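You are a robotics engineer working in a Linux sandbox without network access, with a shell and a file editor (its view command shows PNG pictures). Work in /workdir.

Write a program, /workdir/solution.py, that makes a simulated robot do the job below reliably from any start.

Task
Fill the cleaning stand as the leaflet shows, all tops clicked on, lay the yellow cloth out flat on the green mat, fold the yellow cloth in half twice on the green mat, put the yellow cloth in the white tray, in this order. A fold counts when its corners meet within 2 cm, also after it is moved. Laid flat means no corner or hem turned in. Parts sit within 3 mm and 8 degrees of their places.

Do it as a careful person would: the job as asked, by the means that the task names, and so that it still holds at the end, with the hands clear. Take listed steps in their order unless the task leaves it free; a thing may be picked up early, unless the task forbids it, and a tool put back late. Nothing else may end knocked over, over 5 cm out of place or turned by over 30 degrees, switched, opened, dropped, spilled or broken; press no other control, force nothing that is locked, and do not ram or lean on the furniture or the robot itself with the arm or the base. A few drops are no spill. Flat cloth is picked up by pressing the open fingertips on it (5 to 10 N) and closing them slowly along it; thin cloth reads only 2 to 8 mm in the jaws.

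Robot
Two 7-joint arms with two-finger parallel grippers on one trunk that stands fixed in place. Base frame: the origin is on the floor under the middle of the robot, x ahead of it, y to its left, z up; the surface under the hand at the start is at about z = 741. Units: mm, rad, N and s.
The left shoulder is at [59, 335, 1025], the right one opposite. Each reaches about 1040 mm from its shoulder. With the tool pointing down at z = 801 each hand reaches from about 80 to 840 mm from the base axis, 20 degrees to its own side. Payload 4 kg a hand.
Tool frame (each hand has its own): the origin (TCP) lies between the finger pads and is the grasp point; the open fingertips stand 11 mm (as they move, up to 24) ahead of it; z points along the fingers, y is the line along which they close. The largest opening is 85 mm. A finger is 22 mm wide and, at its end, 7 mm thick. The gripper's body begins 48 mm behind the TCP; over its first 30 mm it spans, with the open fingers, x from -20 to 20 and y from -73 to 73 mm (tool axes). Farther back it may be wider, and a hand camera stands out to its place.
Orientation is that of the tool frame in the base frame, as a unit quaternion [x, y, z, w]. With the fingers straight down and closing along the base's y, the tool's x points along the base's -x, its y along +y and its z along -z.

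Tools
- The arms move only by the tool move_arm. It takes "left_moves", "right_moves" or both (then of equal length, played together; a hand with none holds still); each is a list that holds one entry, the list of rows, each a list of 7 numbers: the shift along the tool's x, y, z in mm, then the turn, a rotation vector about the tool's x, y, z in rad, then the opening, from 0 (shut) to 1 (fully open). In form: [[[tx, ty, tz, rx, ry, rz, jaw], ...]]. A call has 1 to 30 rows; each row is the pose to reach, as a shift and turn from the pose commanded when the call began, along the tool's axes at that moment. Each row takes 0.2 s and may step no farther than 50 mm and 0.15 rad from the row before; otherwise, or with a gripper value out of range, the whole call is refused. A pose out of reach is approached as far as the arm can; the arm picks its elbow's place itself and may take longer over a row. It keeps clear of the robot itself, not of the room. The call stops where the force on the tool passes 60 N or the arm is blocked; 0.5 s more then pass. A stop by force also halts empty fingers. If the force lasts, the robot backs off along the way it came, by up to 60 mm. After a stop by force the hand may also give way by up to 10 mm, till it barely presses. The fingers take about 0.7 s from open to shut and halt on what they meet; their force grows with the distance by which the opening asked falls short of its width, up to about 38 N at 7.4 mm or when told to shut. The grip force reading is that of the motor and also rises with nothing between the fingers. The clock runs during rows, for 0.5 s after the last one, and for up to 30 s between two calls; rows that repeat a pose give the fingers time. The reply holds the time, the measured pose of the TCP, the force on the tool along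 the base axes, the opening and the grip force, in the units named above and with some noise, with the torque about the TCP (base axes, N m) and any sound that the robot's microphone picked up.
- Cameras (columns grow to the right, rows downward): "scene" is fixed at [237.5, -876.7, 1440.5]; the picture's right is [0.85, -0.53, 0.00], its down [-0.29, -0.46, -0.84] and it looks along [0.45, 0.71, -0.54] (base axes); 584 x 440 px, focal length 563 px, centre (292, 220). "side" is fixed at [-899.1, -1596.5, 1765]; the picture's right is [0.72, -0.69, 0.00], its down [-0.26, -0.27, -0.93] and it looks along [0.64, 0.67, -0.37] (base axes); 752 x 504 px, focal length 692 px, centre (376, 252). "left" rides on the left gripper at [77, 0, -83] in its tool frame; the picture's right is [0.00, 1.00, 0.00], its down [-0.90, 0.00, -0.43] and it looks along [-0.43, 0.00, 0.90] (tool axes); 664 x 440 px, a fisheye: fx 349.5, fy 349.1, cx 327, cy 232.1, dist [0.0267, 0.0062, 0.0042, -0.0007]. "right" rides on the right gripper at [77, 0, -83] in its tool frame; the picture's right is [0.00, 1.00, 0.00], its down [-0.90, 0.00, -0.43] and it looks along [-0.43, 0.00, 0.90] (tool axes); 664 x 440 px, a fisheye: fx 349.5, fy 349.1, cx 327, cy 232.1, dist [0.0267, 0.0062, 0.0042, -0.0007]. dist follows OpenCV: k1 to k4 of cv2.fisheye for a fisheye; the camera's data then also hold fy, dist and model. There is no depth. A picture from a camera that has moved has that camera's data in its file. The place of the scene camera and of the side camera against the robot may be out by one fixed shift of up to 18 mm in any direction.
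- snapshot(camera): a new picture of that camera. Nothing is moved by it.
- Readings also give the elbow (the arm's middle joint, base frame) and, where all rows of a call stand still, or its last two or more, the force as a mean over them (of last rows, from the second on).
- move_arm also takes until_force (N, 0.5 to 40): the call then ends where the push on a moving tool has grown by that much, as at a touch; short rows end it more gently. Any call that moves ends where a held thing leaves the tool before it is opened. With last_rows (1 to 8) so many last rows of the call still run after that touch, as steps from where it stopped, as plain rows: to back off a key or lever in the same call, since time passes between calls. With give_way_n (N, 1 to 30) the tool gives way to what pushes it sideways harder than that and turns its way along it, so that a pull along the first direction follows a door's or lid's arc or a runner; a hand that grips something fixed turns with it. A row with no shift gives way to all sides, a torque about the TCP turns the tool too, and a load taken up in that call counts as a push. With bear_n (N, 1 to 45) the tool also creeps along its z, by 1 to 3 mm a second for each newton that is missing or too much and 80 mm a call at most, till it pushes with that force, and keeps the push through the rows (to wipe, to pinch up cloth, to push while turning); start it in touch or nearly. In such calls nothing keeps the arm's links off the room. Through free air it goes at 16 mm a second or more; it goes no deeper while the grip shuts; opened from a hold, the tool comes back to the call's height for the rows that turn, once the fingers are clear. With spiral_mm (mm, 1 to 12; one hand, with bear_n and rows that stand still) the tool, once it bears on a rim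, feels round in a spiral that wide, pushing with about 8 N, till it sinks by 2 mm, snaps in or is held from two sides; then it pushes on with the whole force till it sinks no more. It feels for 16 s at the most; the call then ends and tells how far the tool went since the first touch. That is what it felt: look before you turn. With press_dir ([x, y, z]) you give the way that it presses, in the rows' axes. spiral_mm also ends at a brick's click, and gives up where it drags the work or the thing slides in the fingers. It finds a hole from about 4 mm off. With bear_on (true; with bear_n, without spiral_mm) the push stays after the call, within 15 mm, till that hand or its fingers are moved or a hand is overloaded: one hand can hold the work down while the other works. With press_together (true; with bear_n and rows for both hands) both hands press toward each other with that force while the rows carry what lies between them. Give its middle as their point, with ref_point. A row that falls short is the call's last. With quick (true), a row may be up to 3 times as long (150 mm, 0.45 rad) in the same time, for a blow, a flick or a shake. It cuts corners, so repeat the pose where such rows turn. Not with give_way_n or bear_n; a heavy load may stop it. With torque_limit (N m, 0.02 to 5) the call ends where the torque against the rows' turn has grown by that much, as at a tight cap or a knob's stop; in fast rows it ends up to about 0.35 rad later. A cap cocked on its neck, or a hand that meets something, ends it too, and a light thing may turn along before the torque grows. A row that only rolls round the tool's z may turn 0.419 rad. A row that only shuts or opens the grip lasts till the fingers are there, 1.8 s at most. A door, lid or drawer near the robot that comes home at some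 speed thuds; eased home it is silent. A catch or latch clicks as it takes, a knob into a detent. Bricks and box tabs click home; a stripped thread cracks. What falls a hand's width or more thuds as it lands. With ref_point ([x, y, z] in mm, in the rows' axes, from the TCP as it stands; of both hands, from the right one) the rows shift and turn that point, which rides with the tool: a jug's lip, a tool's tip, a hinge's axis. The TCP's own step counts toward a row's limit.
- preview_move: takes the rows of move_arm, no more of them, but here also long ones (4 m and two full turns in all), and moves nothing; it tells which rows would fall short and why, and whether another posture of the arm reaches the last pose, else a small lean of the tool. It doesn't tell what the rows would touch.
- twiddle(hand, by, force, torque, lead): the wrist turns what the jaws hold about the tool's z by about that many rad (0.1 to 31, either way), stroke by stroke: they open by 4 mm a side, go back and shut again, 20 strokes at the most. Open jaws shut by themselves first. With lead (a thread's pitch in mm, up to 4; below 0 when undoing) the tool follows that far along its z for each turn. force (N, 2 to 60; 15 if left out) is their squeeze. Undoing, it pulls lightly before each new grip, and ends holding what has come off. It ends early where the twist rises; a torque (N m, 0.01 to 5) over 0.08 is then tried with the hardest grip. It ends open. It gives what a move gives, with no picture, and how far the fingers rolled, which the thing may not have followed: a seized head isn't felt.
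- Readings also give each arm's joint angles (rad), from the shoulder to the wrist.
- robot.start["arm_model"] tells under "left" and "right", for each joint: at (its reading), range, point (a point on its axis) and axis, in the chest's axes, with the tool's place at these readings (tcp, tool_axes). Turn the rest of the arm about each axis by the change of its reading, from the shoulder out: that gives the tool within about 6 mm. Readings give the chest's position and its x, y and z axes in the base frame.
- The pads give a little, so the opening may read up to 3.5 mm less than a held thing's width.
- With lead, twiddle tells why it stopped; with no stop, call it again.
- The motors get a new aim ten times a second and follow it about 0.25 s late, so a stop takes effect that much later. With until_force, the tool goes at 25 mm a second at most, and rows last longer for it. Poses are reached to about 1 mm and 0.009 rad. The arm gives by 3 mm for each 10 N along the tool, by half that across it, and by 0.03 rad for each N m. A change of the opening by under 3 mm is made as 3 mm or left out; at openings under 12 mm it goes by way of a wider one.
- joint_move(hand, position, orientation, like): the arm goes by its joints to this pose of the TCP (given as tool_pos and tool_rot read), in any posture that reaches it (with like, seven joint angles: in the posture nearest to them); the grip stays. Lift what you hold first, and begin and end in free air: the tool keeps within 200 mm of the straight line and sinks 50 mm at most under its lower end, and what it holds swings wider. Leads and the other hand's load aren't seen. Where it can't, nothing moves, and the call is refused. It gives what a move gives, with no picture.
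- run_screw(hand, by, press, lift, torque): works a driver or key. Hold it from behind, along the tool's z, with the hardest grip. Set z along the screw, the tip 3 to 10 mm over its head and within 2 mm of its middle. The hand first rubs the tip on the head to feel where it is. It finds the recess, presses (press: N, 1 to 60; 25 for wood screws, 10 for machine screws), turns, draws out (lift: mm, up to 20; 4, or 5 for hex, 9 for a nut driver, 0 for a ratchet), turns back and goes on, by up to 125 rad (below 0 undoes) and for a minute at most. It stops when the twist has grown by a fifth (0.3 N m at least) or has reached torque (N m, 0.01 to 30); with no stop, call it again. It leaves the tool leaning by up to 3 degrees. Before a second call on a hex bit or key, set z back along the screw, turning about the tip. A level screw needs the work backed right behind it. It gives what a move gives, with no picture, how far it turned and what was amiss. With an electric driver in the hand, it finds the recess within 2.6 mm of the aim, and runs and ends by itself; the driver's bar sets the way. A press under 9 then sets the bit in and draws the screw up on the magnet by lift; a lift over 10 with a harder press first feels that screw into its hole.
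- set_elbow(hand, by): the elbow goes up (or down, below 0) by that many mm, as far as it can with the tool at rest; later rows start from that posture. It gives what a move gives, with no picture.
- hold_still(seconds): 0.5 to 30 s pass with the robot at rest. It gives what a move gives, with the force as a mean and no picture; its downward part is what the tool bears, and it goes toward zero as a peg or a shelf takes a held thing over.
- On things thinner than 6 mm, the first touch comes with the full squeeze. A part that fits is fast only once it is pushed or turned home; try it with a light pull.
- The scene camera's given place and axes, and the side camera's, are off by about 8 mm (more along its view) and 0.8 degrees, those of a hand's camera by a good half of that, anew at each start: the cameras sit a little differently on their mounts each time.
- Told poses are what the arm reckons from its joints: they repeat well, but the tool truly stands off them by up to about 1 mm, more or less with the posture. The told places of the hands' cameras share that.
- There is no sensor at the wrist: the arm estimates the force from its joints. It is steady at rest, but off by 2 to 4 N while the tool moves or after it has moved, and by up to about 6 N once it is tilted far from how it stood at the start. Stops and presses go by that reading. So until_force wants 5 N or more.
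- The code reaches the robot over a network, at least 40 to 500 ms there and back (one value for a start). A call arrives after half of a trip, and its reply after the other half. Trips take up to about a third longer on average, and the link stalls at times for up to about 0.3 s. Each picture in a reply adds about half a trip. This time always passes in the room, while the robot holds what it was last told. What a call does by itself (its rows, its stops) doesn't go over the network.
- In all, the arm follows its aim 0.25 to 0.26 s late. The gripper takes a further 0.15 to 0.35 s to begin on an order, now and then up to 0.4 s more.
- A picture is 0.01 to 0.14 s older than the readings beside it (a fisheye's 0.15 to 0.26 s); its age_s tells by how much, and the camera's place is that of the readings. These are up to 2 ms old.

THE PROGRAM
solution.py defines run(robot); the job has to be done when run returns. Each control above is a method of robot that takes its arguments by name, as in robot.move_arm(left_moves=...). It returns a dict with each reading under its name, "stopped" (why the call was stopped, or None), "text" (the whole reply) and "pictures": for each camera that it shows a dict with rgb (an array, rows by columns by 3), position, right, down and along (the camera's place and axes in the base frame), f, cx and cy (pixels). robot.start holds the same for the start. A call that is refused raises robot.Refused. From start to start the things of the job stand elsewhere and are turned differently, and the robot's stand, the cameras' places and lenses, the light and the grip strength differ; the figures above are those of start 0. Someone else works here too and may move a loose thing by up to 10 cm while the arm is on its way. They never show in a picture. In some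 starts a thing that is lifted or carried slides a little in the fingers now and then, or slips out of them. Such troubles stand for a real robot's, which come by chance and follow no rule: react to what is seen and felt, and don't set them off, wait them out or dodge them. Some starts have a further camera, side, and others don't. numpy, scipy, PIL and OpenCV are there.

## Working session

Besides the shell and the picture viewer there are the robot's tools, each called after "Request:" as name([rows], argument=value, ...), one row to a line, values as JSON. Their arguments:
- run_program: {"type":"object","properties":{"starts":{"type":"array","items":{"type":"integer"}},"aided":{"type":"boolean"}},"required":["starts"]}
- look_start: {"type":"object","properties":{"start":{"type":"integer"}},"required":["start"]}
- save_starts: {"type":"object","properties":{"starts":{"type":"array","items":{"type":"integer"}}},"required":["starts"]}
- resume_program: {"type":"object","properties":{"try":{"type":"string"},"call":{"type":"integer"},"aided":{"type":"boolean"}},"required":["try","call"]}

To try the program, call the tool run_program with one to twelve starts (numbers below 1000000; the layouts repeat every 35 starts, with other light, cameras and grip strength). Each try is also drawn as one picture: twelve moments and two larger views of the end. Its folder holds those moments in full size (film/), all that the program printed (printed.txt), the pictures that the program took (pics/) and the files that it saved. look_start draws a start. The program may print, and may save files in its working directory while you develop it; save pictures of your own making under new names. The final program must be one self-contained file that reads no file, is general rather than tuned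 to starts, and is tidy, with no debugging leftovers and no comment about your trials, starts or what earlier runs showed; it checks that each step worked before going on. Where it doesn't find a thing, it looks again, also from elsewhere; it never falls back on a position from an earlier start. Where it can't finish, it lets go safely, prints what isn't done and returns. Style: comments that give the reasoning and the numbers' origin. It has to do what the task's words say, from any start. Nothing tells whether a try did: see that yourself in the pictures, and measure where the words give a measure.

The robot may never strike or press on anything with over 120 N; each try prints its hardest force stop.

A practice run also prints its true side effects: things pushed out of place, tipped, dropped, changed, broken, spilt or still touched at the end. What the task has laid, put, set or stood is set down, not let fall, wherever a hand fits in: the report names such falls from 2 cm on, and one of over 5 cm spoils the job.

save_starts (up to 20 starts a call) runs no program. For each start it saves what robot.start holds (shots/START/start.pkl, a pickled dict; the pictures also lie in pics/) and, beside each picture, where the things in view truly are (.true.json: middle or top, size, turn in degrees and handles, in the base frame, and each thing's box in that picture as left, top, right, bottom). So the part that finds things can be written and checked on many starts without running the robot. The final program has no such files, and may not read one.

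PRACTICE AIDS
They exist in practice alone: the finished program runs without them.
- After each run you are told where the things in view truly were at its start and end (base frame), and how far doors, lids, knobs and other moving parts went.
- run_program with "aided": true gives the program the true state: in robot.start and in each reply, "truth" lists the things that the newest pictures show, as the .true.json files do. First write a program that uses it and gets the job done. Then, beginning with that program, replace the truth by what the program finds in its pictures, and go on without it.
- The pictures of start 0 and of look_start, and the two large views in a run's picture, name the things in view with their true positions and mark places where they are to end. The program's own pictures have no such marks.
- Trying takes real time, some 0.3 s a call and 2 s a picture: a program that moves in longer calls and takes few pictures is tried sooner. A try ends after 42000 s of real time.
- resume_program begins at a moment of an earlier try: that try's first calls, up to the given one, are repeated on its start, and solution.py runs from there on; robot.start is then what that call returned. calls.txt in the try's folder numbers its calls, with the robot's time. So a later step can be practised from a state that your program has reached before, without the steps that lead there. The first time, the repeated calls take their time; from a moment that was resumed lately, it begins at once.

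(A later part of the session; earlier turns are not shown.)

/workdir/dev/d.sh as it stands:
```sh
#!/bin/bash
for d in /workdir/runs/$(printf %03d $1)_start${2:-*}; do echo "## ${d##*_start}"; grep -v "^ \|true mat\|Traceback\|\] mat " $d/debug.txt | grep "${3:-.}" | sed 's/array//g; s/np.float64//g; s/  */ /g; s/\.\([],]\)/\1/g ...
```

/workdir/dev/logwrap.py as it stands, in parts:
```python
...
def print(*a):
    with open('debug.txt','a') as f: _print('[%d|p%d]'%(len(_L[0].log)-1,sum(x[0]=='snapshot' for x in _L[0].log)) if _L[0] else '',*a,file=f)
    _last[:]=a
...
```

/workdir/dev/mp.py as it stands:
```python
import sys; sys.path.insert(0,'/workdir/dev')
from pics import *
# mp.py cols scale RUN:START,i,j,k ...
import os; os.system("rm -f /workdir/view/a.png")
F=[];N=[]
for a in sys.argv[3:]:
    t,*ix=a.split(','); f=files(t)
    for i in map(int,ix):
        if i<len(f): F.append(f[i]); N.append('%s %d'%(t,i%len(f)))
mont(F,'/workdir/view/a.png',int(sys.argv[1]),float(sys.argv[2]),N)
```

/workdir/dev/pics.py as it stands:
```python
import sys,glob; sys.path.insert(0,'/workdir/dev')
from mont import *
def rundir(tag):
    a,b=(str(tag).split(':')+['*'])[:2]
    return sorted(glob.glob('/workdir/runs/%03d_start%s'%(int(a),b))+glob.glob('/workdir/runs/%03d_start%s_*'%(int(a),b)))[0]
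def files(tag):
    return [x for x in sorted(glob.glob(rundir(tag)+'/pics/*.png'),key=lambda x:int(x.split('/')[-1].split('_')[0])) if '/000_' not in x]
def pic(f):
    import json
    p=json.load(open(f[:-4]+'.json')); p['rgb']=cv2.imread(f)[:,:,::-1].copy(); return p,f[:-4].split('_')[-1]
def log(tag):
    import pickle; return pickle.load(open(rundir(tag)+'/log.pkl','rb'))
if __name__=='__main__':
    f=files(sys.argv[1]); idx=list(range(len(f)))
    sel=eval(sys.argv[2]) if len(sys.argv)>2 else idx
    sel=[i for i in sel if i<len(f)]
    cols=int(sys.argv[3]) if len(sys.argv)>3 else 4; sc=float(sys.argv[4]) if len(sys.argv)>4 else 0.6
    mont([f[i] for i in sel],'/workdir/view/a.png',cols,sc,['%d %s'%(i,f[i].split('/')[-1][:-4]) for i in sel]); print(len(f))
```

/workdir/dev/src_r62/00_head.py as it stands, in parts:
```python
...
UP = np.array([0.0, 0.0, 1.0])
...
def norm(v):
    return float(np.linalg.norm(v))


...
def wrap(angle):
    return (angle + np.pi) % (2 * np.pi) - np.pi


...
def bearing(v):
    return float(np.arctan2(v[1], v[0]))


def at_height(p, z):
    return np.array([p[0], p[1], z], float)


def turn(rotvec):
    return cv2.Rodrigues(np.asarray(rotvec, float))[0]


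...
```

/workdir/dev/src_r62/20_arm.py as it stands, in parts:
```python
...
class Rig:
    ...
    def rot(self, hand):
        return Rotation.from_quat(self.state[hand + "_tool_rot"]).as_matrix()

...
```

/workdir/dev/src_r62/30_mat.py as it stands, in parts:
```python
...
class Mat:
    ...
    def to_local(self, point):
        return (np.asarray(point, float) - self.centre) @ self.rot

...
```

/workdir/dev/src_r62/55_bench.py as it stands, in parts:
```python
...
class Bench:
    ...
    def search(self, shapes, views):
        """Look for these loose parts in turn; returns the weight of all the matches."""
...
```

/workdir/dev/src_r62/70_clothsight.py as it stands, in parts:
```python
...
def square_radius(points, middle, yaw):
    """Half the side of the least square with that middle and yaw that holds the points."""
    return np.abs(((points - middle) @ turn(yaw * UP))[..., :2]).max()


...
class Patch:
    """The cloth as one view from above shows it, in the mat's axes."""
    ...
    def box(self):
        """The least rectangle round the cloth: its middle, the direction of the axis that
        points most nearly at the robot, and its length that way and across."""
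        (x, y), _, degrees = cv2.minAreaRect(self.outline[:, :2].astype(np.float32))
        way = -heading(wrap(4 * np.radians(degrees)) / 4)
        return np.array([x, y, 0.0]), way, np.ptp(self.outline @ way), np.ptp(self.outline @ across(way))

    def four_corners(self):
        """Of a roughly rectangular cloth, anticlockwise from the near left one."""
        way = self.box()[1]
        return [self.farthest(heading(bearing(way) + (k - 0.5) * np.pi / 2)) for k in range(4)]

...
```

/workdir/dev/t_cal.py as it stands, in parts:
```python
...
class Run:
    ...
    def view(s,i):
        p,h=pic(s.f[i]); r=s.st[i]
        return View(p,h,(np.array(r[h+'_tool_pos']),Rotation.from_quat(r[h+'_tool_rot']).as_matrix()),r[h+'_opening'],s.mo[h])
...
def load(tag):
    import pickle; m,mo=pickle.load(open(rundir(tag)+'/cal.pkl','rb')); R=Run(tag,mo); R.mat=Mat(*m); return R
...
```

```bash
cd /workdir; python3 dev/cs.py 62 2>&1 | cut -c1-1500; cat dev/t_tow2.py; cd dev; python3 t_tow2.py 62
```

```text
26: stand(0 troubles) | .30#72 r0.0 P2.6 l1.9 c327 .52#83 P2.6 .66#86 | .92#87 f1.3 P3.2/8.3 .80#93 | 1.01#94 FLAT P2.6/2.6 | .50#100 oh22/20 R(9,3,0.97,0) F3.2:2.4/3.2:2.4 | .27#109 S12 R(6,10,0.96,0) E5.1 S10 | .25#114 S12 R(5,5,0.95,0) in-2 Done.
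30: stand(1 troubles) | .29#81 r2.4 l2.0 c326 .47#93 !(no second corner lies open) r2.0 c352 l2.0 c331 .52#110 P2.4 .72#113 | .93#114 f1.5 P3.2/2.8 .80#120 | 1.01#121 FLAT P2.4/2.4 | .50#127 oh27/28 R(4,3,0.97,0) F3.2:2.6/2.8:10.4 | .26#136 S5 R(3,5,0.97,0) E5.6 S6 | .25#141 S9 R(2,1,0.98,0) in-27 Done.
31: stand(0 troubles) | .29#72 P4.8 l2.0 c240 r2.0 c302 l2.0 c321 .32#97 P3.2 .29#100 !(the cloth lies doubled) l2.4 c233 r2.0 c323 l2.0 c316 .43#120 P2.7 .69#123 | .98#124 f-3.1 P2.4/3.2 | .88#130 f3.1 P3.2/3.6 | .71#136 P2.7 l2.0 c255 r2.0 c283 l2.0 c298 .50#158 !(no second corner lies open) r2.0 c305 l2.0 c305 .44#174 P2.4 .72#177 NOT:he yellow cloth. Reason: dev time limit.
37: stand(0 troubles) | .28#71 r8.8 l2.0 c280 r2.0 c334 l2.0 c317 .48#100 P2.0 .77#103 | .95#104 f3.1 P3.6/0.0 !(the cloth is not in the fingers) | .88#109 f-0.1 P7.2/2.3 .82#115 | 1.01#116 FLAT P2.3/2.3 | .50#122 oh24/26 R(3,3,0.97,0) F3.2:2.1/3.2:2.2 | .26#131 S10 R(5,8,0.95,0) E4.8 S10 | .25#136 S9 R(4,3,0.94,51) in-12 Done.
38: stand(0 troubles) | .25#71 r2.8 l1.9 c287 .50#80 P2.5 .58#83 | .71#84 f1.2 P6.8/4.3 .79#90 | 1.00#91 FLAT P2.5/2.5 | .49#97 oh28/27 R(-1,2,0.98,0) F3.1:2.2/3.1:2.3 | .26#106 S10 R(0.7,10,0.97,0) E4.7 S9 | .25#111 S8 R(1,2,0.97,0) in-12 Done.
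39: stand(1 troubles) | .21#78 r2.3 l2.9 c196 r2.3 c285 l2.9 c254 r3.9 c249 l2.9 c235 r2.9 c231 l2.1 c305 .36#144 P2.3 .41#147 | .83#148 f1.5 P8.3/6.0 .77#154 | .99#155 f1.6 P2.3/2.9 .82#161 | 1.00#162 FLAT P2.3/2.3 | .49#168 oh25/27 R(9,2,0.95,0) F2.9:6.1/2.9:13.5 NOT:he yellow cloth. Reason: dev time limit.
40: stand(0 troubles) | .23#71 r2.4 l2.0 c308 .50#82 !(no second corner lies open) r2.0 c315 l1.6 c328 .49#100 P2.4 .71#103 | .96#104 f1.5 P7.6/2.8 .81#110 | 1.01#111 FLAT P2.4/2.4 | .50#117 oh25/26 R(5,3,0.98,0) F3.2:3.8/2.4:12.3 | .26#126 S7 R(6,6,0.97,0) E4.0 S6 | .26#131 S9 R(2,4,0.98,0) in-13 Done.
44: stand(2 troubles) | .28#89 r2.4 l2.1 c294 .48#99 !(no second corner lies open) r2.1 c324 l2.1 c321 .52#116 P2.1 .76#119 | .94#120 f1.4 P3.3/2.4 .83#126 | 1.01#127 FLAT P3.6/2.4 | .45#133 oh31/35 R(-0.,-0.5,0.90,0) F2.4:17.9/3.3:49.7 | .25#142 S28 R(2,4,0.96,520) P2.7 l2.1 c316 .33#154 P3.3 .31#157 !(the cloth lies doubled) l2.7 c230 r2.1 c304 l2.1 c309 .39#181 !(no second corner lies open) r1.5 c311 l1.5 c307 .41#196 P3.3 .33#199 !(the cloth lies doubled) !(dev time limit) NOT:he yellow cloth. Reason: dev time limit.
45: stand(0 troubles) | .23#74 r8.9 !(commanded pose is now the measured one) | .25#76 r3.1 l1.9 c257 r1.9 c324 l1.9 c329 .44#104 P2.4 .71#107 | .97#108 f1.5 P2.9/2.4 .77#114 | 1.01#115 f0.0 P2.9/2.9 .85#121 | 1.00#122 FLAT P2.4/2.4 | .51#128 oh26/23 R(6,4,0.97,0) F3.6:1.7/2.9:12.9 | .26#137 S16 R(2,6,0.98,0) E4.3 S16 | .25#142 S13 R(2,2,0.96,0) in-25 Done.
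46: stand(0 troubles) | .23#71 r2.7 l2.0 c287 .51#80 P2.3 .41#83 | .60#84 P2.0 l2.0 c300 .35#96 !(no second corner lies open) r2.0 c331 l2.0 c333 .49#113 P2.7 .71#116 | 1.00#117 FLAT P2.3/2.3 | .49#123 oh29/23 R(-0.5,2,0.97,0) F2.7:4.4/2.7:11.0 | .26#132 S9 R(4,7,0.97,0) E4.3 S8 | .24#137 S7 R(3,0.42,0.92,0) in-18 Done.
47: stand(0 troubles) | .31#76 r0.0 P2.3 l2.0 c315 .45#87 !(no second corner lies open) r2.0 c310 l2.0 c307 .52#105 P2.0 .74#108 | .95#109 f1.5 P3.2/10.4 .74#115 | 1.01#116 FLAT P4.0/3.6 | .51#122 oh21/25 R(11,2,0.98,0) F3.2:4.3/2.3:18.0 | .26#131 S11 R(8,7,0.96,0) E5.6 S10 | .26#136 S8 R(5,5,0.96,0) in-3 Done.
48: stand(2 troubles) | .25#89 r3.2 l2.1 c298 .44#98 P3.2 .74#101 | .92#102 f1.5 P3.2/2.3 .79#108 | 1.00#109 FLAT P2.3/3.7 | .49#115 oh28/26 R(-1,3,0.97,0) F3.2:1.3/2.1:10.9 | .26#124 S22 R(2,9,0.96,0) E4.8 S22 | .27#129 S34 R(23,3,0.92,0) !( is no place to take hold of the cloth) | .27#130 S34 P4.8 l2.1 c294 .48#139 P2.8 .66#142 | .99#143 f1.5 P10.8/2.3 .83#149 | 1.00#150 FLAT P2.3/2.3 | .50#156 oh24/25 R(7,3,0.97,0) F9.9:1.3/2.3:15.6 | .25#165 S9 R(3,6,0.95,0) E5.5 S9 | .24#170 S12 R(2,-0.4,0.96,0) in-23 Done.
from t_cal import *
import re,ast,glob
for d in sorted(glob.glob('/workdir/runs/0[4-9][0-9]_start*')):
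    r,s=re.findall(r'(\d+)_start(\d+)',d)[0]; tag='%d:%s'%(int(r),s)
    if int(r)<int(sys.argv[1]): continue
    try: D=open(d+'/debug.txt').read().split('\n')
    except: continue
    for k,l in enumerate(D):
        if '] tow [' not in l: continue
        n=int(re.match(r'\[(\d+)',l)[1]); L=log(tag); R=load(tag); tw=[float(x) for x in l.split('[')[2].strip(']').split()]
        while L[n+1][0]=='move_arm' and L[n+1][2]['right_opening']<12: n+=1
        st=L[n][2]; rot=Rotation.from_quat(st['right_tool_rot']).as_matrix(); tip=R.mat.to_local(np.array(st['right_tool_pos'])+24*rot[:,2]); y,lean=yaw_and_lean(rot)
        c=[x for x in D[k:] if 'CLOTH  [' in x]
        if not c: continue
        C=np.array(ast.literal_eval(re.search(r'\[\[.*\]\]',c[0]).group())); c=C.mean(0); v=at_height(tip-c,0)
        c0=np.array(ast.literal_eval(re.search(r'\[\[.*\]\]',D[k-1]).group())) if 'CLOTH' in D[k-1] else C
        sp=lambda C:max(norm(a-b) for a in C for b in C)
        h=np.degrees(wrap(y-R.mat.yaw-np.pi/2)); yy=rot[:,1]*np.sign(rot[:,1]@R.mat.rot@v)
        print(tag,np.round(tw),'hand %.0f pad %.0f packet %.0f len %.0f lean %.2f tipz %.0f spread %.0f -> %.0f'%(h,np.degrees(bearing(yy)-R.mat.yaw),np.degrees(bearing(v)),norm(v),norm(lean),tip[2],sp(c0),sp(C)),C[:,2].max())
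        def sh(C,d):
            o=np.argsort(c0[:,2]); w=C[o[2:]].mean(0)-C[o[:2]].mean(0); return np.array([w@d,w@across(d)])
        a,b=sh(c0,heading(np.radians(tw[0]))),sh(C,unit(v)); print('      upper-lower along/across',a.round(),b.round(),'change',(b-a).round())
62:26 [-135.  -51.  -99.] hand -92 pad -92 packet -77 len 137 lean 0.10 tipz 23 spread 10 -> 12 21
      upper-lower along/across [-8.  1.] [-0. 10.] change [8. 8.]
62:30 [-133.  -51.  -22.] hand -16 pad -17 packet -22 len 135 lean 0.37 tipz 26 spread 6 -> 9 9
      upper-lower along/across [-0. -1.] [3. 2.] change [3. 3.]
62:37 [-132.  -63.  -14.] hand -8 pad -9 packet -25 len 130 lean 0.49 tipz 25 spread 10 -> 9 8
      upper-lower along/across [-7.  4.] [-5.  5.] change [2. 1.]
62:38 [-133.  -67.  -57.] hand -50 pad -52 packet -49 len 148 lean 0.37 tipz 26 spread 9 -> 8 8
      upper-lower along/across [-2. -7.] [ 3. -4.] change [5. 2.]
62:40 [-134.  -71.  -28.] hand -21 pad -21 packet -21 len 145 lean 0.21 tipz 24 spread 6 -> 9 8
      upper-lower along/across [-2.  3.] [3. 4.] change [5. 1.]
62:45 [-133.  -57.  -35.] hand -28 pad -29 packet -34 len 140 lean 0.28 tipz 24 spread 16 -> 13 11
      upper-lower along/across [-10.   4.] [-5.  7.] change [5. 3.]
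62:46 [-137.  -60.  -11.] hand -4 pad -5 packet -11 len 135 lean 0.37 tipz 25 spread 8 -> 7 9
      upper-lower along/across [-3. -3.] [ 0. -2.] change [4. 0.]
62:47 [-133.  -66.  -13.] hand -7 pad -7 packet 4 len 143 lean 0.29 tipz 25 spread 10 -> 8 27
      upper-lower along/across [-5.  4.] [-1.  6.] change [5. 1.]
62:48 [-134.  -56.  -11.] hand -4 pad -4 packet -5 len 139 lean 0.34 tipz 24 spread 22 -> 34 13
      upper-lower along/across [ 6. 15.] [21. 18.] change [15.  4.]
62:48 [-134.  -57.  -11.] hand -4 pad -4 packet -14 len 137 lean 0.35 tipz 24 spread 9 -> 12 13
      upper-lower along/across [-2.  1.] [0. 6.] change [2. 4.]
```

```bash
cd /workdir && cat dev/logwrap.py; cat dev/cs.py; ls runs | tail -15; ls runs/062_start26 | head -30
```

```text
# ---- dev logging wrapper
import pickle as _pk, time as _tm, traceback as _tb
class _Log:
    def __init__(s,robot):
        s._r=robot; s.start=robot.start; s.Refused=robot.Refused; s.log=[('start',{},s._strip(robot.start))]; s.truth={}; s._tr(robot.start)
    def _tr(s,r):
        t=r.get('truth')
        if t:
            for x in (t['things'] if isinstance(t,dict) else t): s.truth[x['name']]=x
    def _strip(s,r):
        r=dict(r); r['pictures']={c:{k:v for k,v in p.items() if k!='rgb'} for c,p in (r.get('pictures') or {}).items()}; return r
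    def __getattr__(s,n):
        f=getattr(s._r,n)
        def call(**kw):
            t=_tm.time()
            try: r=f(**kw)
            except s.Refused as e:
                s.log.append((n,kw,{'refused':str(e)})); raise
            q=s._strip(r); q['real']=_tm.time()-t; s.log.append((n,kw,q)); s._tr(r); return r
        return call
_print=print
_L=[None]
def print(*a):
    with open('debug.txt','a') as f: _print('[%d|p%d]'%(len(_L[0].log)-1,sum(x[0]=='snapshot' for x in _L[0].log)) if _L[0] else '',*a,file=f)
    _last[:]=a
_last=[]
np.set_printoptions(precision=2,suppress=True,linewidth=200)
def run(robot):
    L=_Log(robot); _L[0]=L; t=_tm.time()
    try: main(L)
    except Exception: print(_tb.format_exc()); _print(_tb.format_exc()[-120:]); _last[:]=[]
    finally:
        _pk.dump(L.log,open('log.pkl','wb')); _print('real %.0f s;'%(_tm.time()-t),' '.join(map(str,_last))[:200])
_N=dict(zip([SPRAY,BULB,GLUE,TUBE,BRUSH,SPRAY_CAP,NOZZLE,DROPPER_CAP,SWAB_CAP],['screen spray bottle','dust blower bulb','glue remover bottle','swab tube','lens brush','spray cap','blower nozzle','dropper cap','swab cap']))
def TRUE(shape):
    t=_L[0].truth.get(_N[shape]); return t and (t['centre'],t['tilt'])
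def ERR(p):
    t=_L[0].truth.get(_N[p.shape] if isinstance(p,Part) else 'cleaning stand')
    if not t: return ''
    if isinstance(p,Part): return 'ERR %s tilt %.0f/%d'%(np.round(p.middle-t['centre'],1),np.degrees(np.arccos(np.clip(p.axis[2],-1,1))),t['tilt'])
    return 'ERR %s yaw %.1f'%(np.round(p.top-UP*15-t['centre'],1),np.degrees(wrap(p.yaw-np.radians(t['yaw']))))
def SAVE(mat,mo):
    _pk.dump((np.r_[mat.centre,mat.yaw,2*mat.half],mo),open('cal.pkl','wb')); print('true mat',_L[0].truth.get('green mat'))
def BAD(p):
    t=_L[0].truth.get(_N[p.shape])
    if not t: return False
    ax=UP if t['tilt']<45 else heading(np.radians(t['yaw'])) if t['tilt']<135 else -UP
    return norm(p.middle-t['centre'])>4.5 or p.axis@ax<0.9
def CLOTH_(mat,label='',snap=True):
    if snap: _L[0].snapshot(camera='scene')
    t=_L[0].truth.get('yellow cloth')
    if not t: return None
    c=mat.to_local(np.array(t['own_corners'])); print('CLOTH',label,np.round(c).astype(int).tolist(),t.get('lies_open'),'t',[x[2]['time_s'] for x in _L[0].log if 'time_s' in x[2]][-1]); return c
TIME_LIMIT=1e9
import sys,glob,re
# cs.py RUN : one-line story of the cloth stage
for d in sorted(glob.glob('/workdir/runs/%03d_start*'%int(sys.argv[1])),key=lambda d:int(d.split('start')[1])):
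    o=[]
    for l in open(d+'/debug.txt'):
        m=re.match(r'\[(\d+)\|p(\d+)\] (.*)',l)
        if not m:
            if 'Error' in l or 'Trouble:' in l: o.append('EXC '+l.strip()[-60:])
            continue
        p,t=int(m[2])-1,m[3].replace('np.float64',''); w=t.split()
        if w[0]=='=====': o.append('|')
        elif w[0]=='patch': o.append('%s#%d'%(w[2][1:] if w[2][0]=='0' else w[2],p))
        elif w[0]=='CLOTH' and w[1][0]=='[' and float(t.split(']]')[1].split()[0].replace('None','1'))<0.31:
            import numpy as np,ast; C=np.array(ast.literal_eval(re.search(r'\[\[.*\]\]',t).group())); sp=max(np.linalg.norm(a-b) for a in C for b in C)
            if sp<60: o.append('S%.0f'%sp)
        elif w[0]=='shut': o.append(w[1][0]+w[-1])
        elif w[0]=='pinched': o.append('P'+'/'.join(re.findall(r"', ([\d.]+),",t)))
        elif w[0]=='edge': o.append('E'+w[2])
        elif w[0]=='faces': o.append('F'+'/'.join(a+':'+b for a,b in re.findall(r"\(([\d.]+), ([\d.-]*)",t)))
        elif w[0]=='overhangs': o.append('oh'+'/'.join('%.0f'%float(x) for x in re.findall(r"-?[\d.]+",t)))
        elif w[0]=='rectangle?': o.append('R('+','.join('%.0f'%float(x) if abs(float(x))>1.01 else x[:4] for x in re.findall(r"-?[\d.]+",t))+')')
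        elif w[:2]==['in','tray']: o.append('in%.0f'%float(w[2]))
        elif w[0]=='DEPTH': o.append('d'+w[1])
        elif w[0]=='overhang': o.append('oh%.0f'%float(w[1]))
        elif w[0]=='chord': o.append('c%.0f'%float(w[1]))
        elif w[0]=='facing': o.append('f'+w[1])
        elif w[0]=='STAND': o=['stand(%d troubles)'%sum(x[0]=='!' for x in o)]
        elif w[0]=='Not': o.append('NOT:'+t[-40:])
        elif w[0] in('FLAT','DONE','Done.'): o.append(w[0])
        elif w[0]=='TROUBLE': o.append('!('+t[8:][-38:]+')')
    print(d.split('start')[1]+':',' '.join(o))
059_start1
060_start1
061_start1
062_start26
062_start30
062_start31
062_start37
062_start38
062_start39
062_start40
062_start44
062_start45
062_start46
062_start47
062_start48
cal.pkl
calls.txt
debug.txt
film
film.png
log.pkl
pics
printed.txt
solution.py
```

```bash
cd /workdir/dev && cat > t_tow3.py <<'EOF'
from t_cal import *
import re,ast,glob
for d in sorted(glob.glob('/workdir/runs/0[4-9][0-9]_start*')):
    r,s=re.findall(r'(\d+)_start(\d+)',d)[0]; tag='%d:%s'%(int(r),s)
    if int(r)!=int(sys.argv[1]): continue
    try: D=open(d+'/debug.txt').read().split('\n')
    except: continue
    for k,l in enumerate(D):
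        if '] tow [' not in l: continue
        n=int(re.match(r'\[(\d+)',l)[1]); L=log(tag); R=load(tag); tw=[float(x) for x in l.split('[')[2].strip(']').split()]
        while L[n+1][0]=='move_arm' and L[n+1][2]['right_opening']<12: n+=1
        st=L[n][2]; rot=Rotation.from_quat(st['right_tool_rot']).as_matrix(); tip=R.mat.to_local(np.array(st['right_tool_pos'])+24*rot[:,2])
        c=[x for x in D[k:] if 'CLOTH  [' in x]
        if not c: continue
        C=np.array(ast.literal_eval(re.search(r'\[\[.*\]\]',c[0]).group()))
        m,p=map(int,re.match(r'\[(\d+)\|p(\d+)',c[0]).groups())
        def tr(upto):
            for x in L[upto::-1]:
                t=x[2].get('truth')
                if t:
                    for y in (t['things'] if isinstance(t,dict) else t):
                        if y['name']=='white tray': return y
        t0,t1=tr(int(re.match(r'\[(\d+)',l)[1])),tr(m)
        cen=R.mat.to_local(np.array(t1['centre'])); yaw=np.radians(t1['yaw'])-R.mat.yaw
        dg=np.radians(tw[2]); T=turn(dg*UP)
        P=Patch(R.view(p-1),R.mat); b=P.box()
        print(tag,np.round(tw),'tray moved',(np.array(t1['centre'])-t0['centre']).round(),'yawerr %.0f'%np.degrees(wrap(4*(yaw+np.pi/4-dg))/4),'tip',((tip-cen)@T)[:2].round(),'open',((C.mean(0)-cen)@T)[:2].round(),'z',C[:,2],'mid',((b[0]-cen)@T)[:2].round(),'askew %.0f'%np.degrees(wrap(4*(bearing(b[1])-yaw))/4),'in %.0f'%(square_radius(P.outline,at_height(cen,0),yaw)-106))
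EOF
python3 t_tow3.py 62; python3 mp.py 3 1 62:26,114 62:47,136 62:37,136 62:38,111 62:40,131 62:30,141
```

```text
62:26 [-135.  -51.  -99.] tray moved [0. 0. 0.] yawerr 0 tip [33.  2.] open [-94. -49.] z [19 21 18 17] mid [ -2. -15.] askew 19 in -2
62:30 [-133.  -51.  -22.] tray moved [0. 0. 0.] yawerr 0 tip [32.  1.] open [-103.    0.] z [9 7 5 3] mid [-1. -4.] askew -3 in -27
62:37 [-132.  -63.  -14.] tray moved [0. 0. 0.] yawerr -1 tip [34.  0.] open [-93.  24.] z [3 8 6 4] mid [7. 3.] askew -13 in -11
62:38 [-133.  -67.  -57.] tray moved [0. 0. 0.] yawerr 0 tip [34. -1.] open [-112.  -20.] z [5 6 8 4] mid [-10.  -9.] askew 6 in -11
62:40 [-134.  -71.  -28.] tray moved [0. 0. 0.] yawerr -0 tip [33. -1.] open [-111.  -18.] z [8 7 5 3] mid [ -9. -13.] askew 3 in -12
62:45 [-133.  -57.  -35.] tray moved [0. 0. 0.] yawerr 0 tip [35. -0.] open [-105.   -2.] z [ 3 11  5  5] mid [-3. -2.] askew -3 in -26
62:46 [-137.  -60.  -11.] tray moved [0. 0. 0.] yawerr -1 tip [35. -2.] open [-100.   -2.] z [3 5 7 9] mid [  5. -16.] askew -7 in -19
62:47 [-133.  -66.  -13.] tray moved [0. 0. 0.] yawerr 0 tip [34.  1.] open [-102.  -42.] z [26 27 24 24] mid [ -6. -25.] askew 11 in -2
62:48 [-134.  -56.  -11.] tray moved [0. 0. 0.] yawerr -1 tip [31.  2.] open [-107.  -13.] z [ 4  7 13  3] mid [-6. -8.] askew 3 in -6
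62:48 [-134.  -57.  -11.] tray moved [0. 0. 0.] yawerr -1 tip [32.  2.] open [-104.    8.] z [ 6 13  3  5] mid [-5.  0.] askew -7 in -21
```

View /workdir/view/a.png

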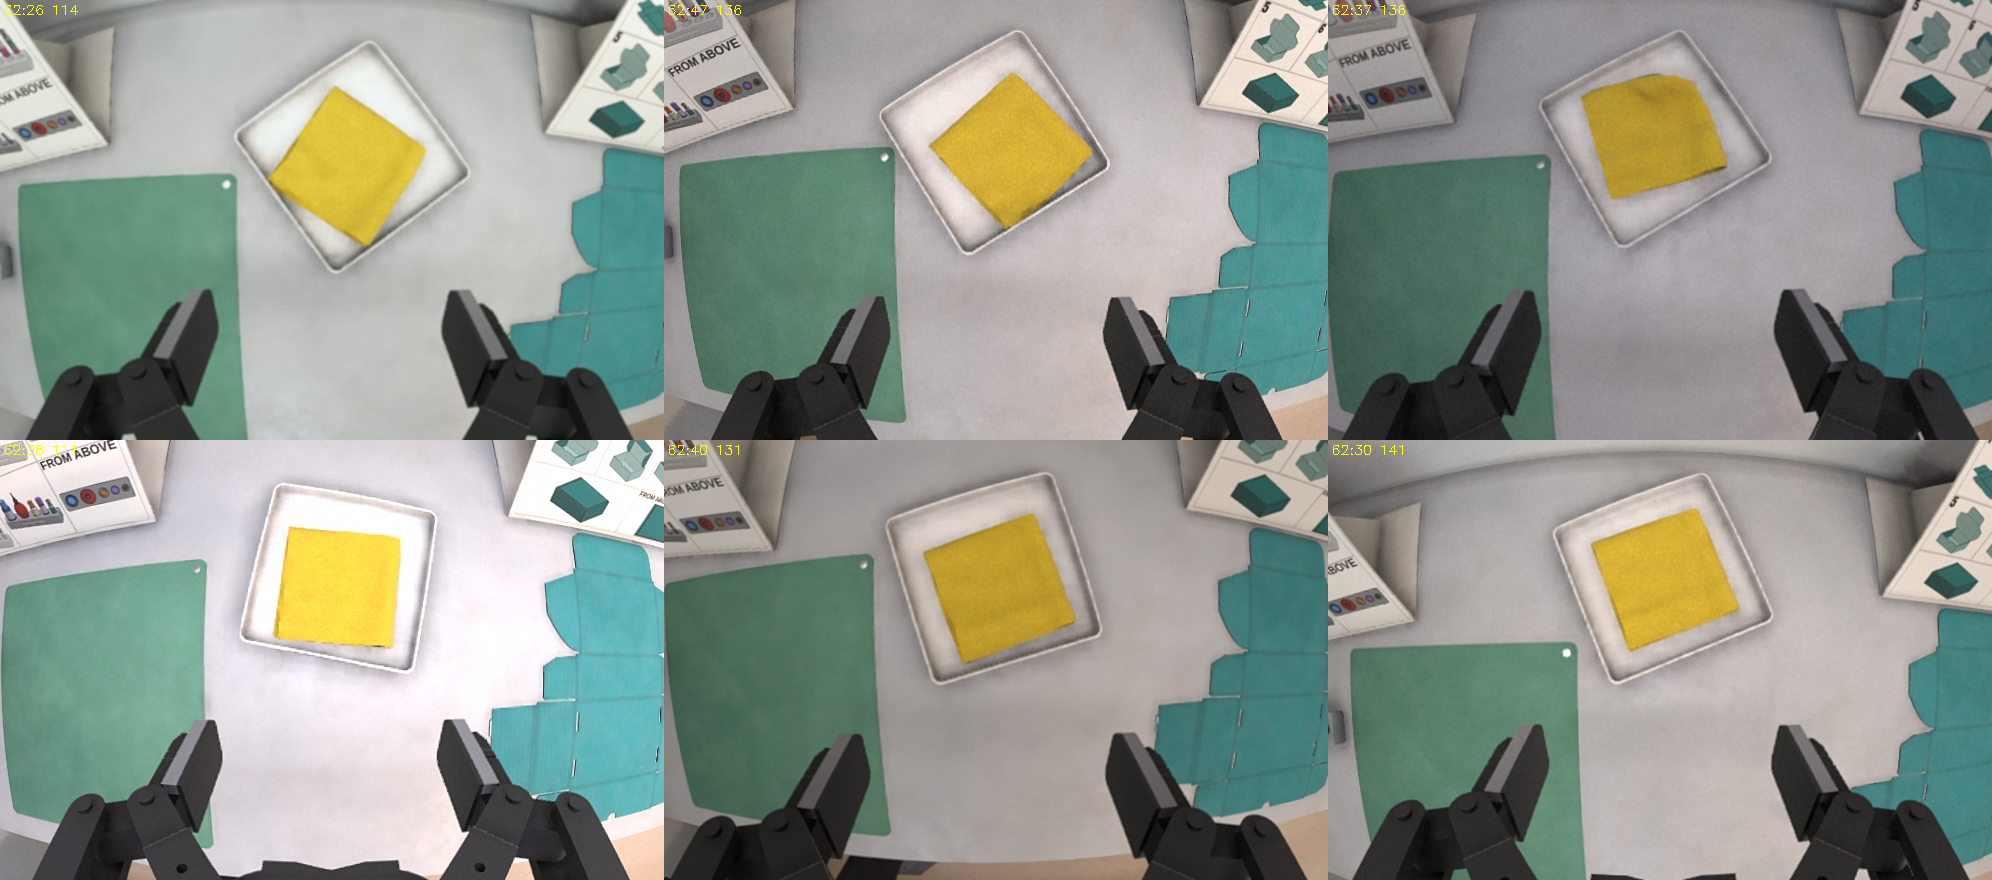

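```bash
cd /workdir/dev && cat > t_f2b.py <<'EOF'
from t_cal import *
import re,ast,glob
np.set_printoptions(precision=0,suppress=True,linewidth=220)
for d in sorted(glob.glob('/workdir/runs/0[4-9][0-9]_start*')):
    r,s=re.findall(r'(\d+)_start(\d+)',d)[0]; tag='%d:%s'%(int(r),s)
    if int(r)!=int(sys.argv[1]): continue
    D=open(d+'/debug.txt').read().split('\n'); R=load(tag)
    for k,l in enumerate(D):
        if '] faces' not in l: continue
        c=[x for x in D[k:] if 'CLOTH  [' in x]; b=[x for x in D[:k] if 'CLOTH  [' in x]
        if not c: continue
        def get(x):
            m,p=map(int,re.match(r'\[(\d+)\|p(\d+)',x).groups())
            return p-1,Patch(R.view(p-1),R.mat),np.array(ast.literal_eval(re.search(r'\[\[.*\]\]',x).group()))
        p0,P0,C0=get(b[-1]); p1,P1,C1=get(c[0])
        K0=np.array([c.point for c in P0.four_corners()]); K1=np.array([c.point for c in P1.four_corners()])
        o=K0[3]; far=C0[:,0]>-100
        f=lambda a:str(np.round(a[...,:2]).astype(int).tolist()).replace(' ','')
        print(tag,p0,p1,'S%.0f'%max(norm(a-b) for a in C1 for b in C1),'lower0',f(C0[far]-o),'near0',f(C0[~far]-o),'lower',f(C1[far]-o),'upper',f(C1[~far]-o),'z',C1[:,2].max(),'| strip',f(K0-o),'| now',f(K1-o))
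EOF
python3 t_f2b.py 62; python3 top.py 4 500 62:48,115,124,129 62:45,137 62:44,133,142 62:26,109 62:47,131
```

```text
62:26 100 109 S12 lower0 [[-4,-2],[-3,-3]] near0 [[-295,4],[-296,11]] lower [[-2,-3],[-3,-3]] upper [[4,-1],[4,6]] z 6 | strip [[-296,12],[-302,-137],[-2,-148],[0,0]] | now [[-145,11],[-144,-143],[10,-145],[6,7]]
62:30 127 136 S5 lower0 [[-1,-2],[0,-1]] near0 [[-294,-12],[-293,-5]] lower [[-1,-2],[0,0]] upper [[-1,-1],[1,2]] z 6 | strip [[-292,-1],[-294,-151],[1,-148],[0,0]] | now [[-148,4],[-144,-150],[6,-148],[1,5]]
62:37 122 131 S10 lower0 [[-1,-3],[-1,-1]] near0 [[-293,-10],[-292,-8]] lower [[-2,-3],[-2,-1]] upper [[6,-1],[4,0]] z 6 | strip [[-287,-3],[-290,-152],[2,-148],[0,0]] | now [[-140,6],[-136,-151],[15,-144],[7,5]]
62:38 97 106 S10 lower0 [[0,-1],[-1,0]] near0 [[-292,-3],[-295,-4]] lower [[0,-1],[-1,0]] upper [[-3,9],[-1,6]] z 6 | strip [[-289,1],[-287,-148],[-1,-148],[0,0]] | now [[-146,7],[-144,-147],[2,-148],[0,11]]
62:40 117 126 S7 lower0 [[-4,0],[-1,-1]] near0 [[-294,-8],[-296,-3]] lower [[-4,0],[-1,-1]] upper [[2,-3],[1,3]] z 5 | strip [[-294,0],[-297,-149],[1,-148],[0,0]] | now [[-146,5],[-145,-148],[8,-148],[5,6]]
62:44 133 142 S28 lower0 [[-7,0],[-3,0]] near0 [[-282,-17],[-283,-17]] lower [[-6,0],[-3,0]] upper [[-13,-17],[7,-15]] z 22 | strip [[-273,-13],[-290,-145],[5,-148],[0,0]] | now [[-140,2],[-137,-152],[11,-148],[3,0]]
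62:45 128 137 S16 lower0 [[-1,-3],[-10,-1]] near0 [[-295,-4],[-298,-3]] lower [[-1,-3],[-7,-1]] upper [[2,3],[9,2]] z 9 | strip [[-296,-1],[-295,-149],[-3,-149],[0,0]] | now [[-140,6],[-139,-150],[6,-147],[7,5]]
62:46 123 132 S9 lower0 [[-2,-2],[-4,-1]] near0 [[-294,10],[-296,9]] lower [[-2,-2],[-3,0]] upper [[-1,5],[-1,4]] z 7 | strip [[-293,13],[-297,-136],[-5,-148],[0,0]] | now [[-147,11],[-151,-140],[0,-150],[0,7]]
62:47 122 131 S11 lower0 [[-2,-3],[-1,-1]] near0 [[-295,-9],[-296,-2]] lower [[-3,-2],[-2,-1]] upper [[5,-3],[5,4]] z 10 | strip [[-291,1],[-299,-148],[4,-148],[0,0]] | now [[-144,5],[-138,-149],[15,-146],[7,7]]
62:48 115 124 S22 lower0 [[0,-4],[-5,-3]] near0 [[-294,-10],[-295,-15]] lower [[-1,-4],[-5,-3]] upper [[2,-17],[4,-20]] z 11 | strip [[-290,-3],[-292,-144],[-1,-149],[0,0]] | now [[-144,7],[-148,-149],[-3,-149],[1,0]]
62:48 156 165 S9 lower0 [[2,-2],[-2,-1]] near0 [[-296,-5],[-289,-8]] lower [[1,-1],[-3,-1]] upper [[3,3],[0,-3]] z 10 | strip [[-296,-2],[-296,-148],[1,-146],[0,0]] | now [[-138,6],[-141,-149],[11,-146],[3,7]]
```

View /workdir/view/a.png

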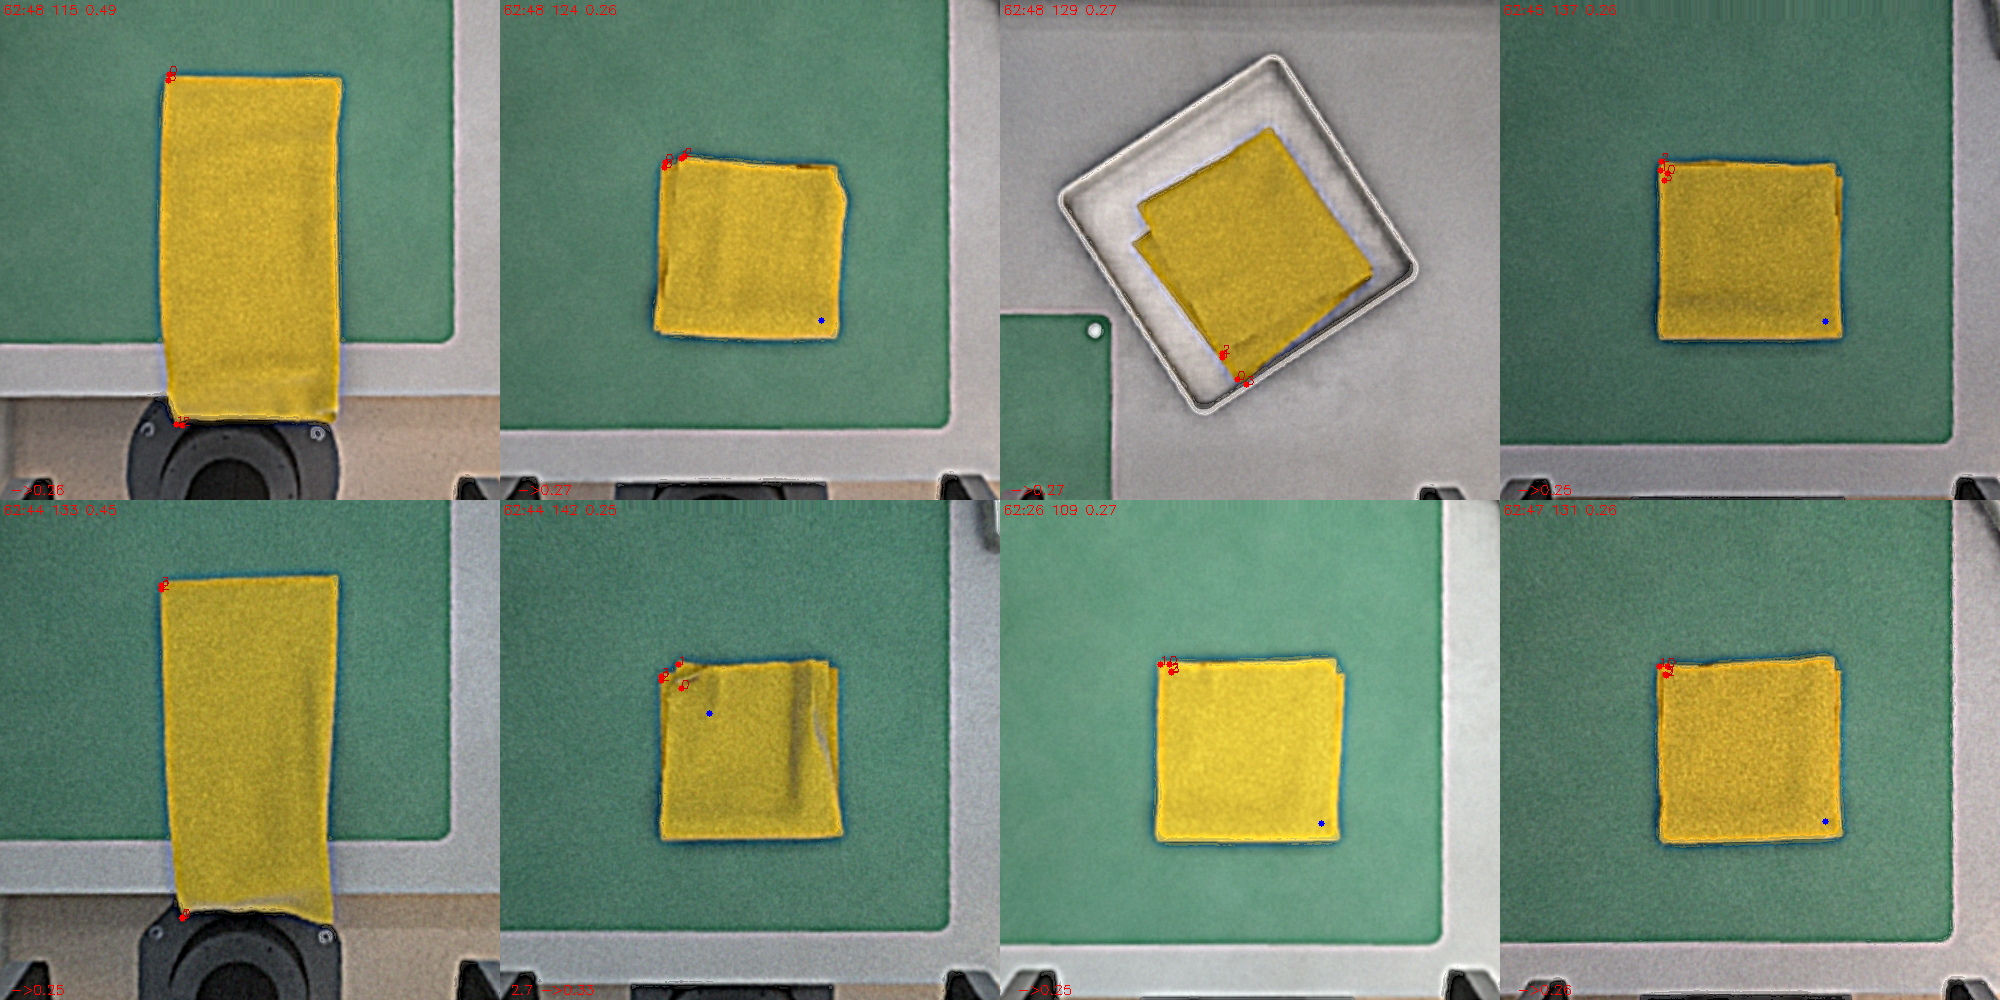

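```bash
cd /workdir && for s in 48 45 37 38; do echo == $s; grep -A5 "faces" runs/062_start$s/debug.txt | cut -c1-200; done; cd dev; python3 mp.py 4 0.75 62:48,116,117,118,119,120,121,122,123
```

```text
== 48
[547|p118] faces [(3.2, 1.3), (2.1, 10.9)]
[548|p119] CLOTH shut [[26, 41, 2], [-268, 34, 9], [-275, 27, 5], [22, 42, 1]] 0.52 t 1129.6
[549|p119] flipped [(3.2, array([ 0.1, -2.5,  1. ])), (2.8, array([-2.5,  1.3, -0.6]))]
[550|p120] CLOTH flipped [[26, 41, 2], [18, 33, 25], [33, 26, 20], [22, 42, 1]] 0.25 t 1136.0
[553|p122] CLOTH opened [[25, 41, 2], [21, 30, 25], [26, 22, 29], [22, 42, 1]] 0.26 t 1138.3
[555|p122] ===== 2 1144.2
--
[755|p159] faces [(9.9, 1.3), (2.3, 15.6)]
[756|p160] CLOTH shut [[-272, 32, 13], [-268, 29, 8], [29, 41, 1], [25, 41, 3]] 0.5 t 1647.1
[757|p160] flipped [(3.2, array([ 0.7, -1. ,  0.2])), (2.3, array([-1.6,  2.1, -1.2]))]
[758|p161] CLOTH flipped [[25, 35, 29], [27, 29, 25], [29, 41, 1], [25, 41, 4]] 0.24 t 1653.5
[761|p163] CLOTH opened [[25, 34, 32], [24, 25, 33], [29, 41, 1], [25, 41, 4]] 0.24 t 1655.8
[763|p163] ===== 2 1661.7
== 45
[591|p131] faces [(3.6, 1.7), (2.9, 12.9)]
[592|p132] CLOTH shut [[29, 42, 1], [-268, 39, 14], [-272, 41, 16], [20, 44, 2]] 0.51 t 1326.6
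[593|p132] flipped [(3.1, array([-0.9,  0.4, -0.9])), (2.9, array([2.3, 2.6, 0.3]))]
[594|p133] CLOTH flipped [[29, 42, 1], [29, 38, 29], [28, 41, 31], [20, 44, 2]] 0.25 t 1332.9
[597|p135] CLOTH opened [[29, 42, 1], [25, 36, 38], [31, 37, 35], [20, 44, 2]] 0.25 t 1335.3
[599|p135] ===== 2 1341.4
== 37
[552|p125] faces [(3.2, 2.1), (3.2, 2.2)]
[553|p126] CLOTH shut [[25, 41, 1], [-271, 31, 9], [-271, 33, 12], [25, 43, 2]] 0.5 t 1216.0
[554|p126] flipped [(3.2, array([-4.7, -0.4,  1.8])), (3.2, array([-0.8,  3.1,  0.2]))]
[555|p127] CLOTH flipped [[25, 41, 1], [31, 32, 25], [23, 35, 27], [25, 43, 2]] 0.24 t 1222.6
[558|p129] CLOTH opened [[25, 41, 1], [25, 30, 36], [21, 33, 33], [25, 43, 2]] 0.25 t 1225.0
[560|p129] ===== 2 1231.2
== 38
[472|p100] faces [(3.1, 2.2), (3.1, 2.3)]
[473|p101] CLOTH shut [[26, 40, 3], [-267, 38, 15], [-271, 36, 13], [25, 41, 2]] 0.51 t 1017.8
[474|p101] flipped [(3.1, array([-1.9,  2.5,  1.8])), (3.1, array([ 1.7,  2.6, -0.2]))]
[475|p102] CLOTH flipped [[26, 40, 3], [17, 38, 32], [28, 34, 30], [25, 41, 2]] 0.26 t 1024.0
[478|p104] CLOTH opened [[26, 40, 3], [14, 36, 36], [22, 30, 38], [25, 41, 2]] 0.26 t 1026.3
[480|p104] ===== 2 1032.2
```

View /workdir/view/a.png

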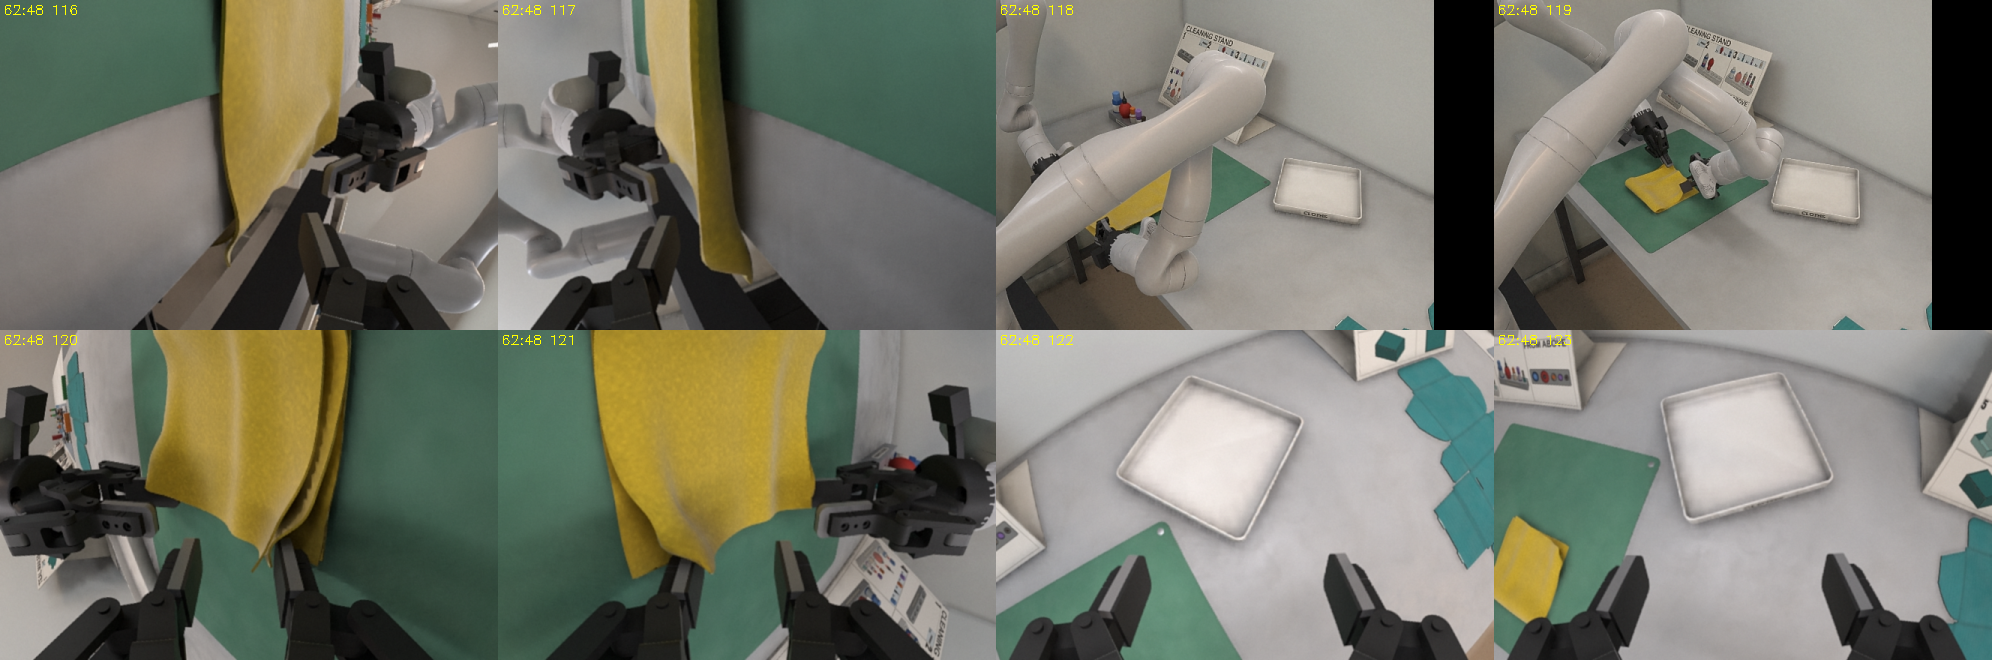

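```bash
cd /workdir/dev; python3 top.py 5 400 62:31,124,130,136 62:37,104,109 62:26,87 62:30,114 62:38,84 62:39,148,155 62:40,104 62:44,120 62:45,108,115 62:47,109 62:48,102,143 62:46,83,84,117; cd ..; dev/d.sh 62 31 "plan\|edges\|patch" 200 | tail -22
```

```text
[256|p59] grip plan [-2.02 0.96 0. 20.48 7. ]
[256|p59] grip plan [-2.02 0.96 0. 20.48 7. ]
[267|p60] grip plan [-1.58 0. 0. 74.96 7. ]
[273|p62] grip plan [-1.58 0. 0. 74.96 7. ]
[325|p73] patch True 0.29 box [187. 189] [188. 184. 101. 130] [0.7 0.3 2.4 4.7]
[325|p73] edges []
[407|p98] patch True 0.32 box [133. 392] [389. 62. 417. 0] [3.9 1.4 1.5 3.9]
[425|p101] patch True 0.29 box [293. 145] [111. 119. 186. 290] [2.7 4.8 1.6 3. ]
[494|p121] patch True 0.43 box [172. 410] [372. 0. 416. 64] [5.2 2.4 2.4 2.1]
[512|p124] patch True 0.69 box [246. 291] [235. 233. 296. 155] [1. 3.9 0.3 1.3]
[531|p125] patch True 0.98 box [300. 299] [289. 286. 299. 269] [0.4 1.2 0.3 0.9]
[531|p125] plan -3.1 -1 15.455235892491562
[531|p125] plan -1.7 -1 13.661772036329507
[531|p125] edges [-3.1, -1.7]
[556|p131] patch True 0.88 box [268. 302] [287. 242. 303. 260] [0.4 1.3 0.4 0.5]
[556|p131] plan 3.1 -1 13.630891428698895
[556|p131] edges [3.1]
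[581|p137] patch True 0.71 box [238. 299] [286. 184. 306. 234] [0.3 1.6 2. 0.5]
[581|p137] edges []
[657|p159] patch True 0.50 box [226. 307] [256. 217. 346. 11] [2.7 2. 1.2 2.7]
[711|p175] patch True 0.44 box [195. 297] [254. 185. 308. 7] [2.7 1.9 2.4 2.3]
[729|p178] patch True 0.72 box [267. 278] [253. 248. 259. 153] [1.2 4.2 0.8 3. ]
```

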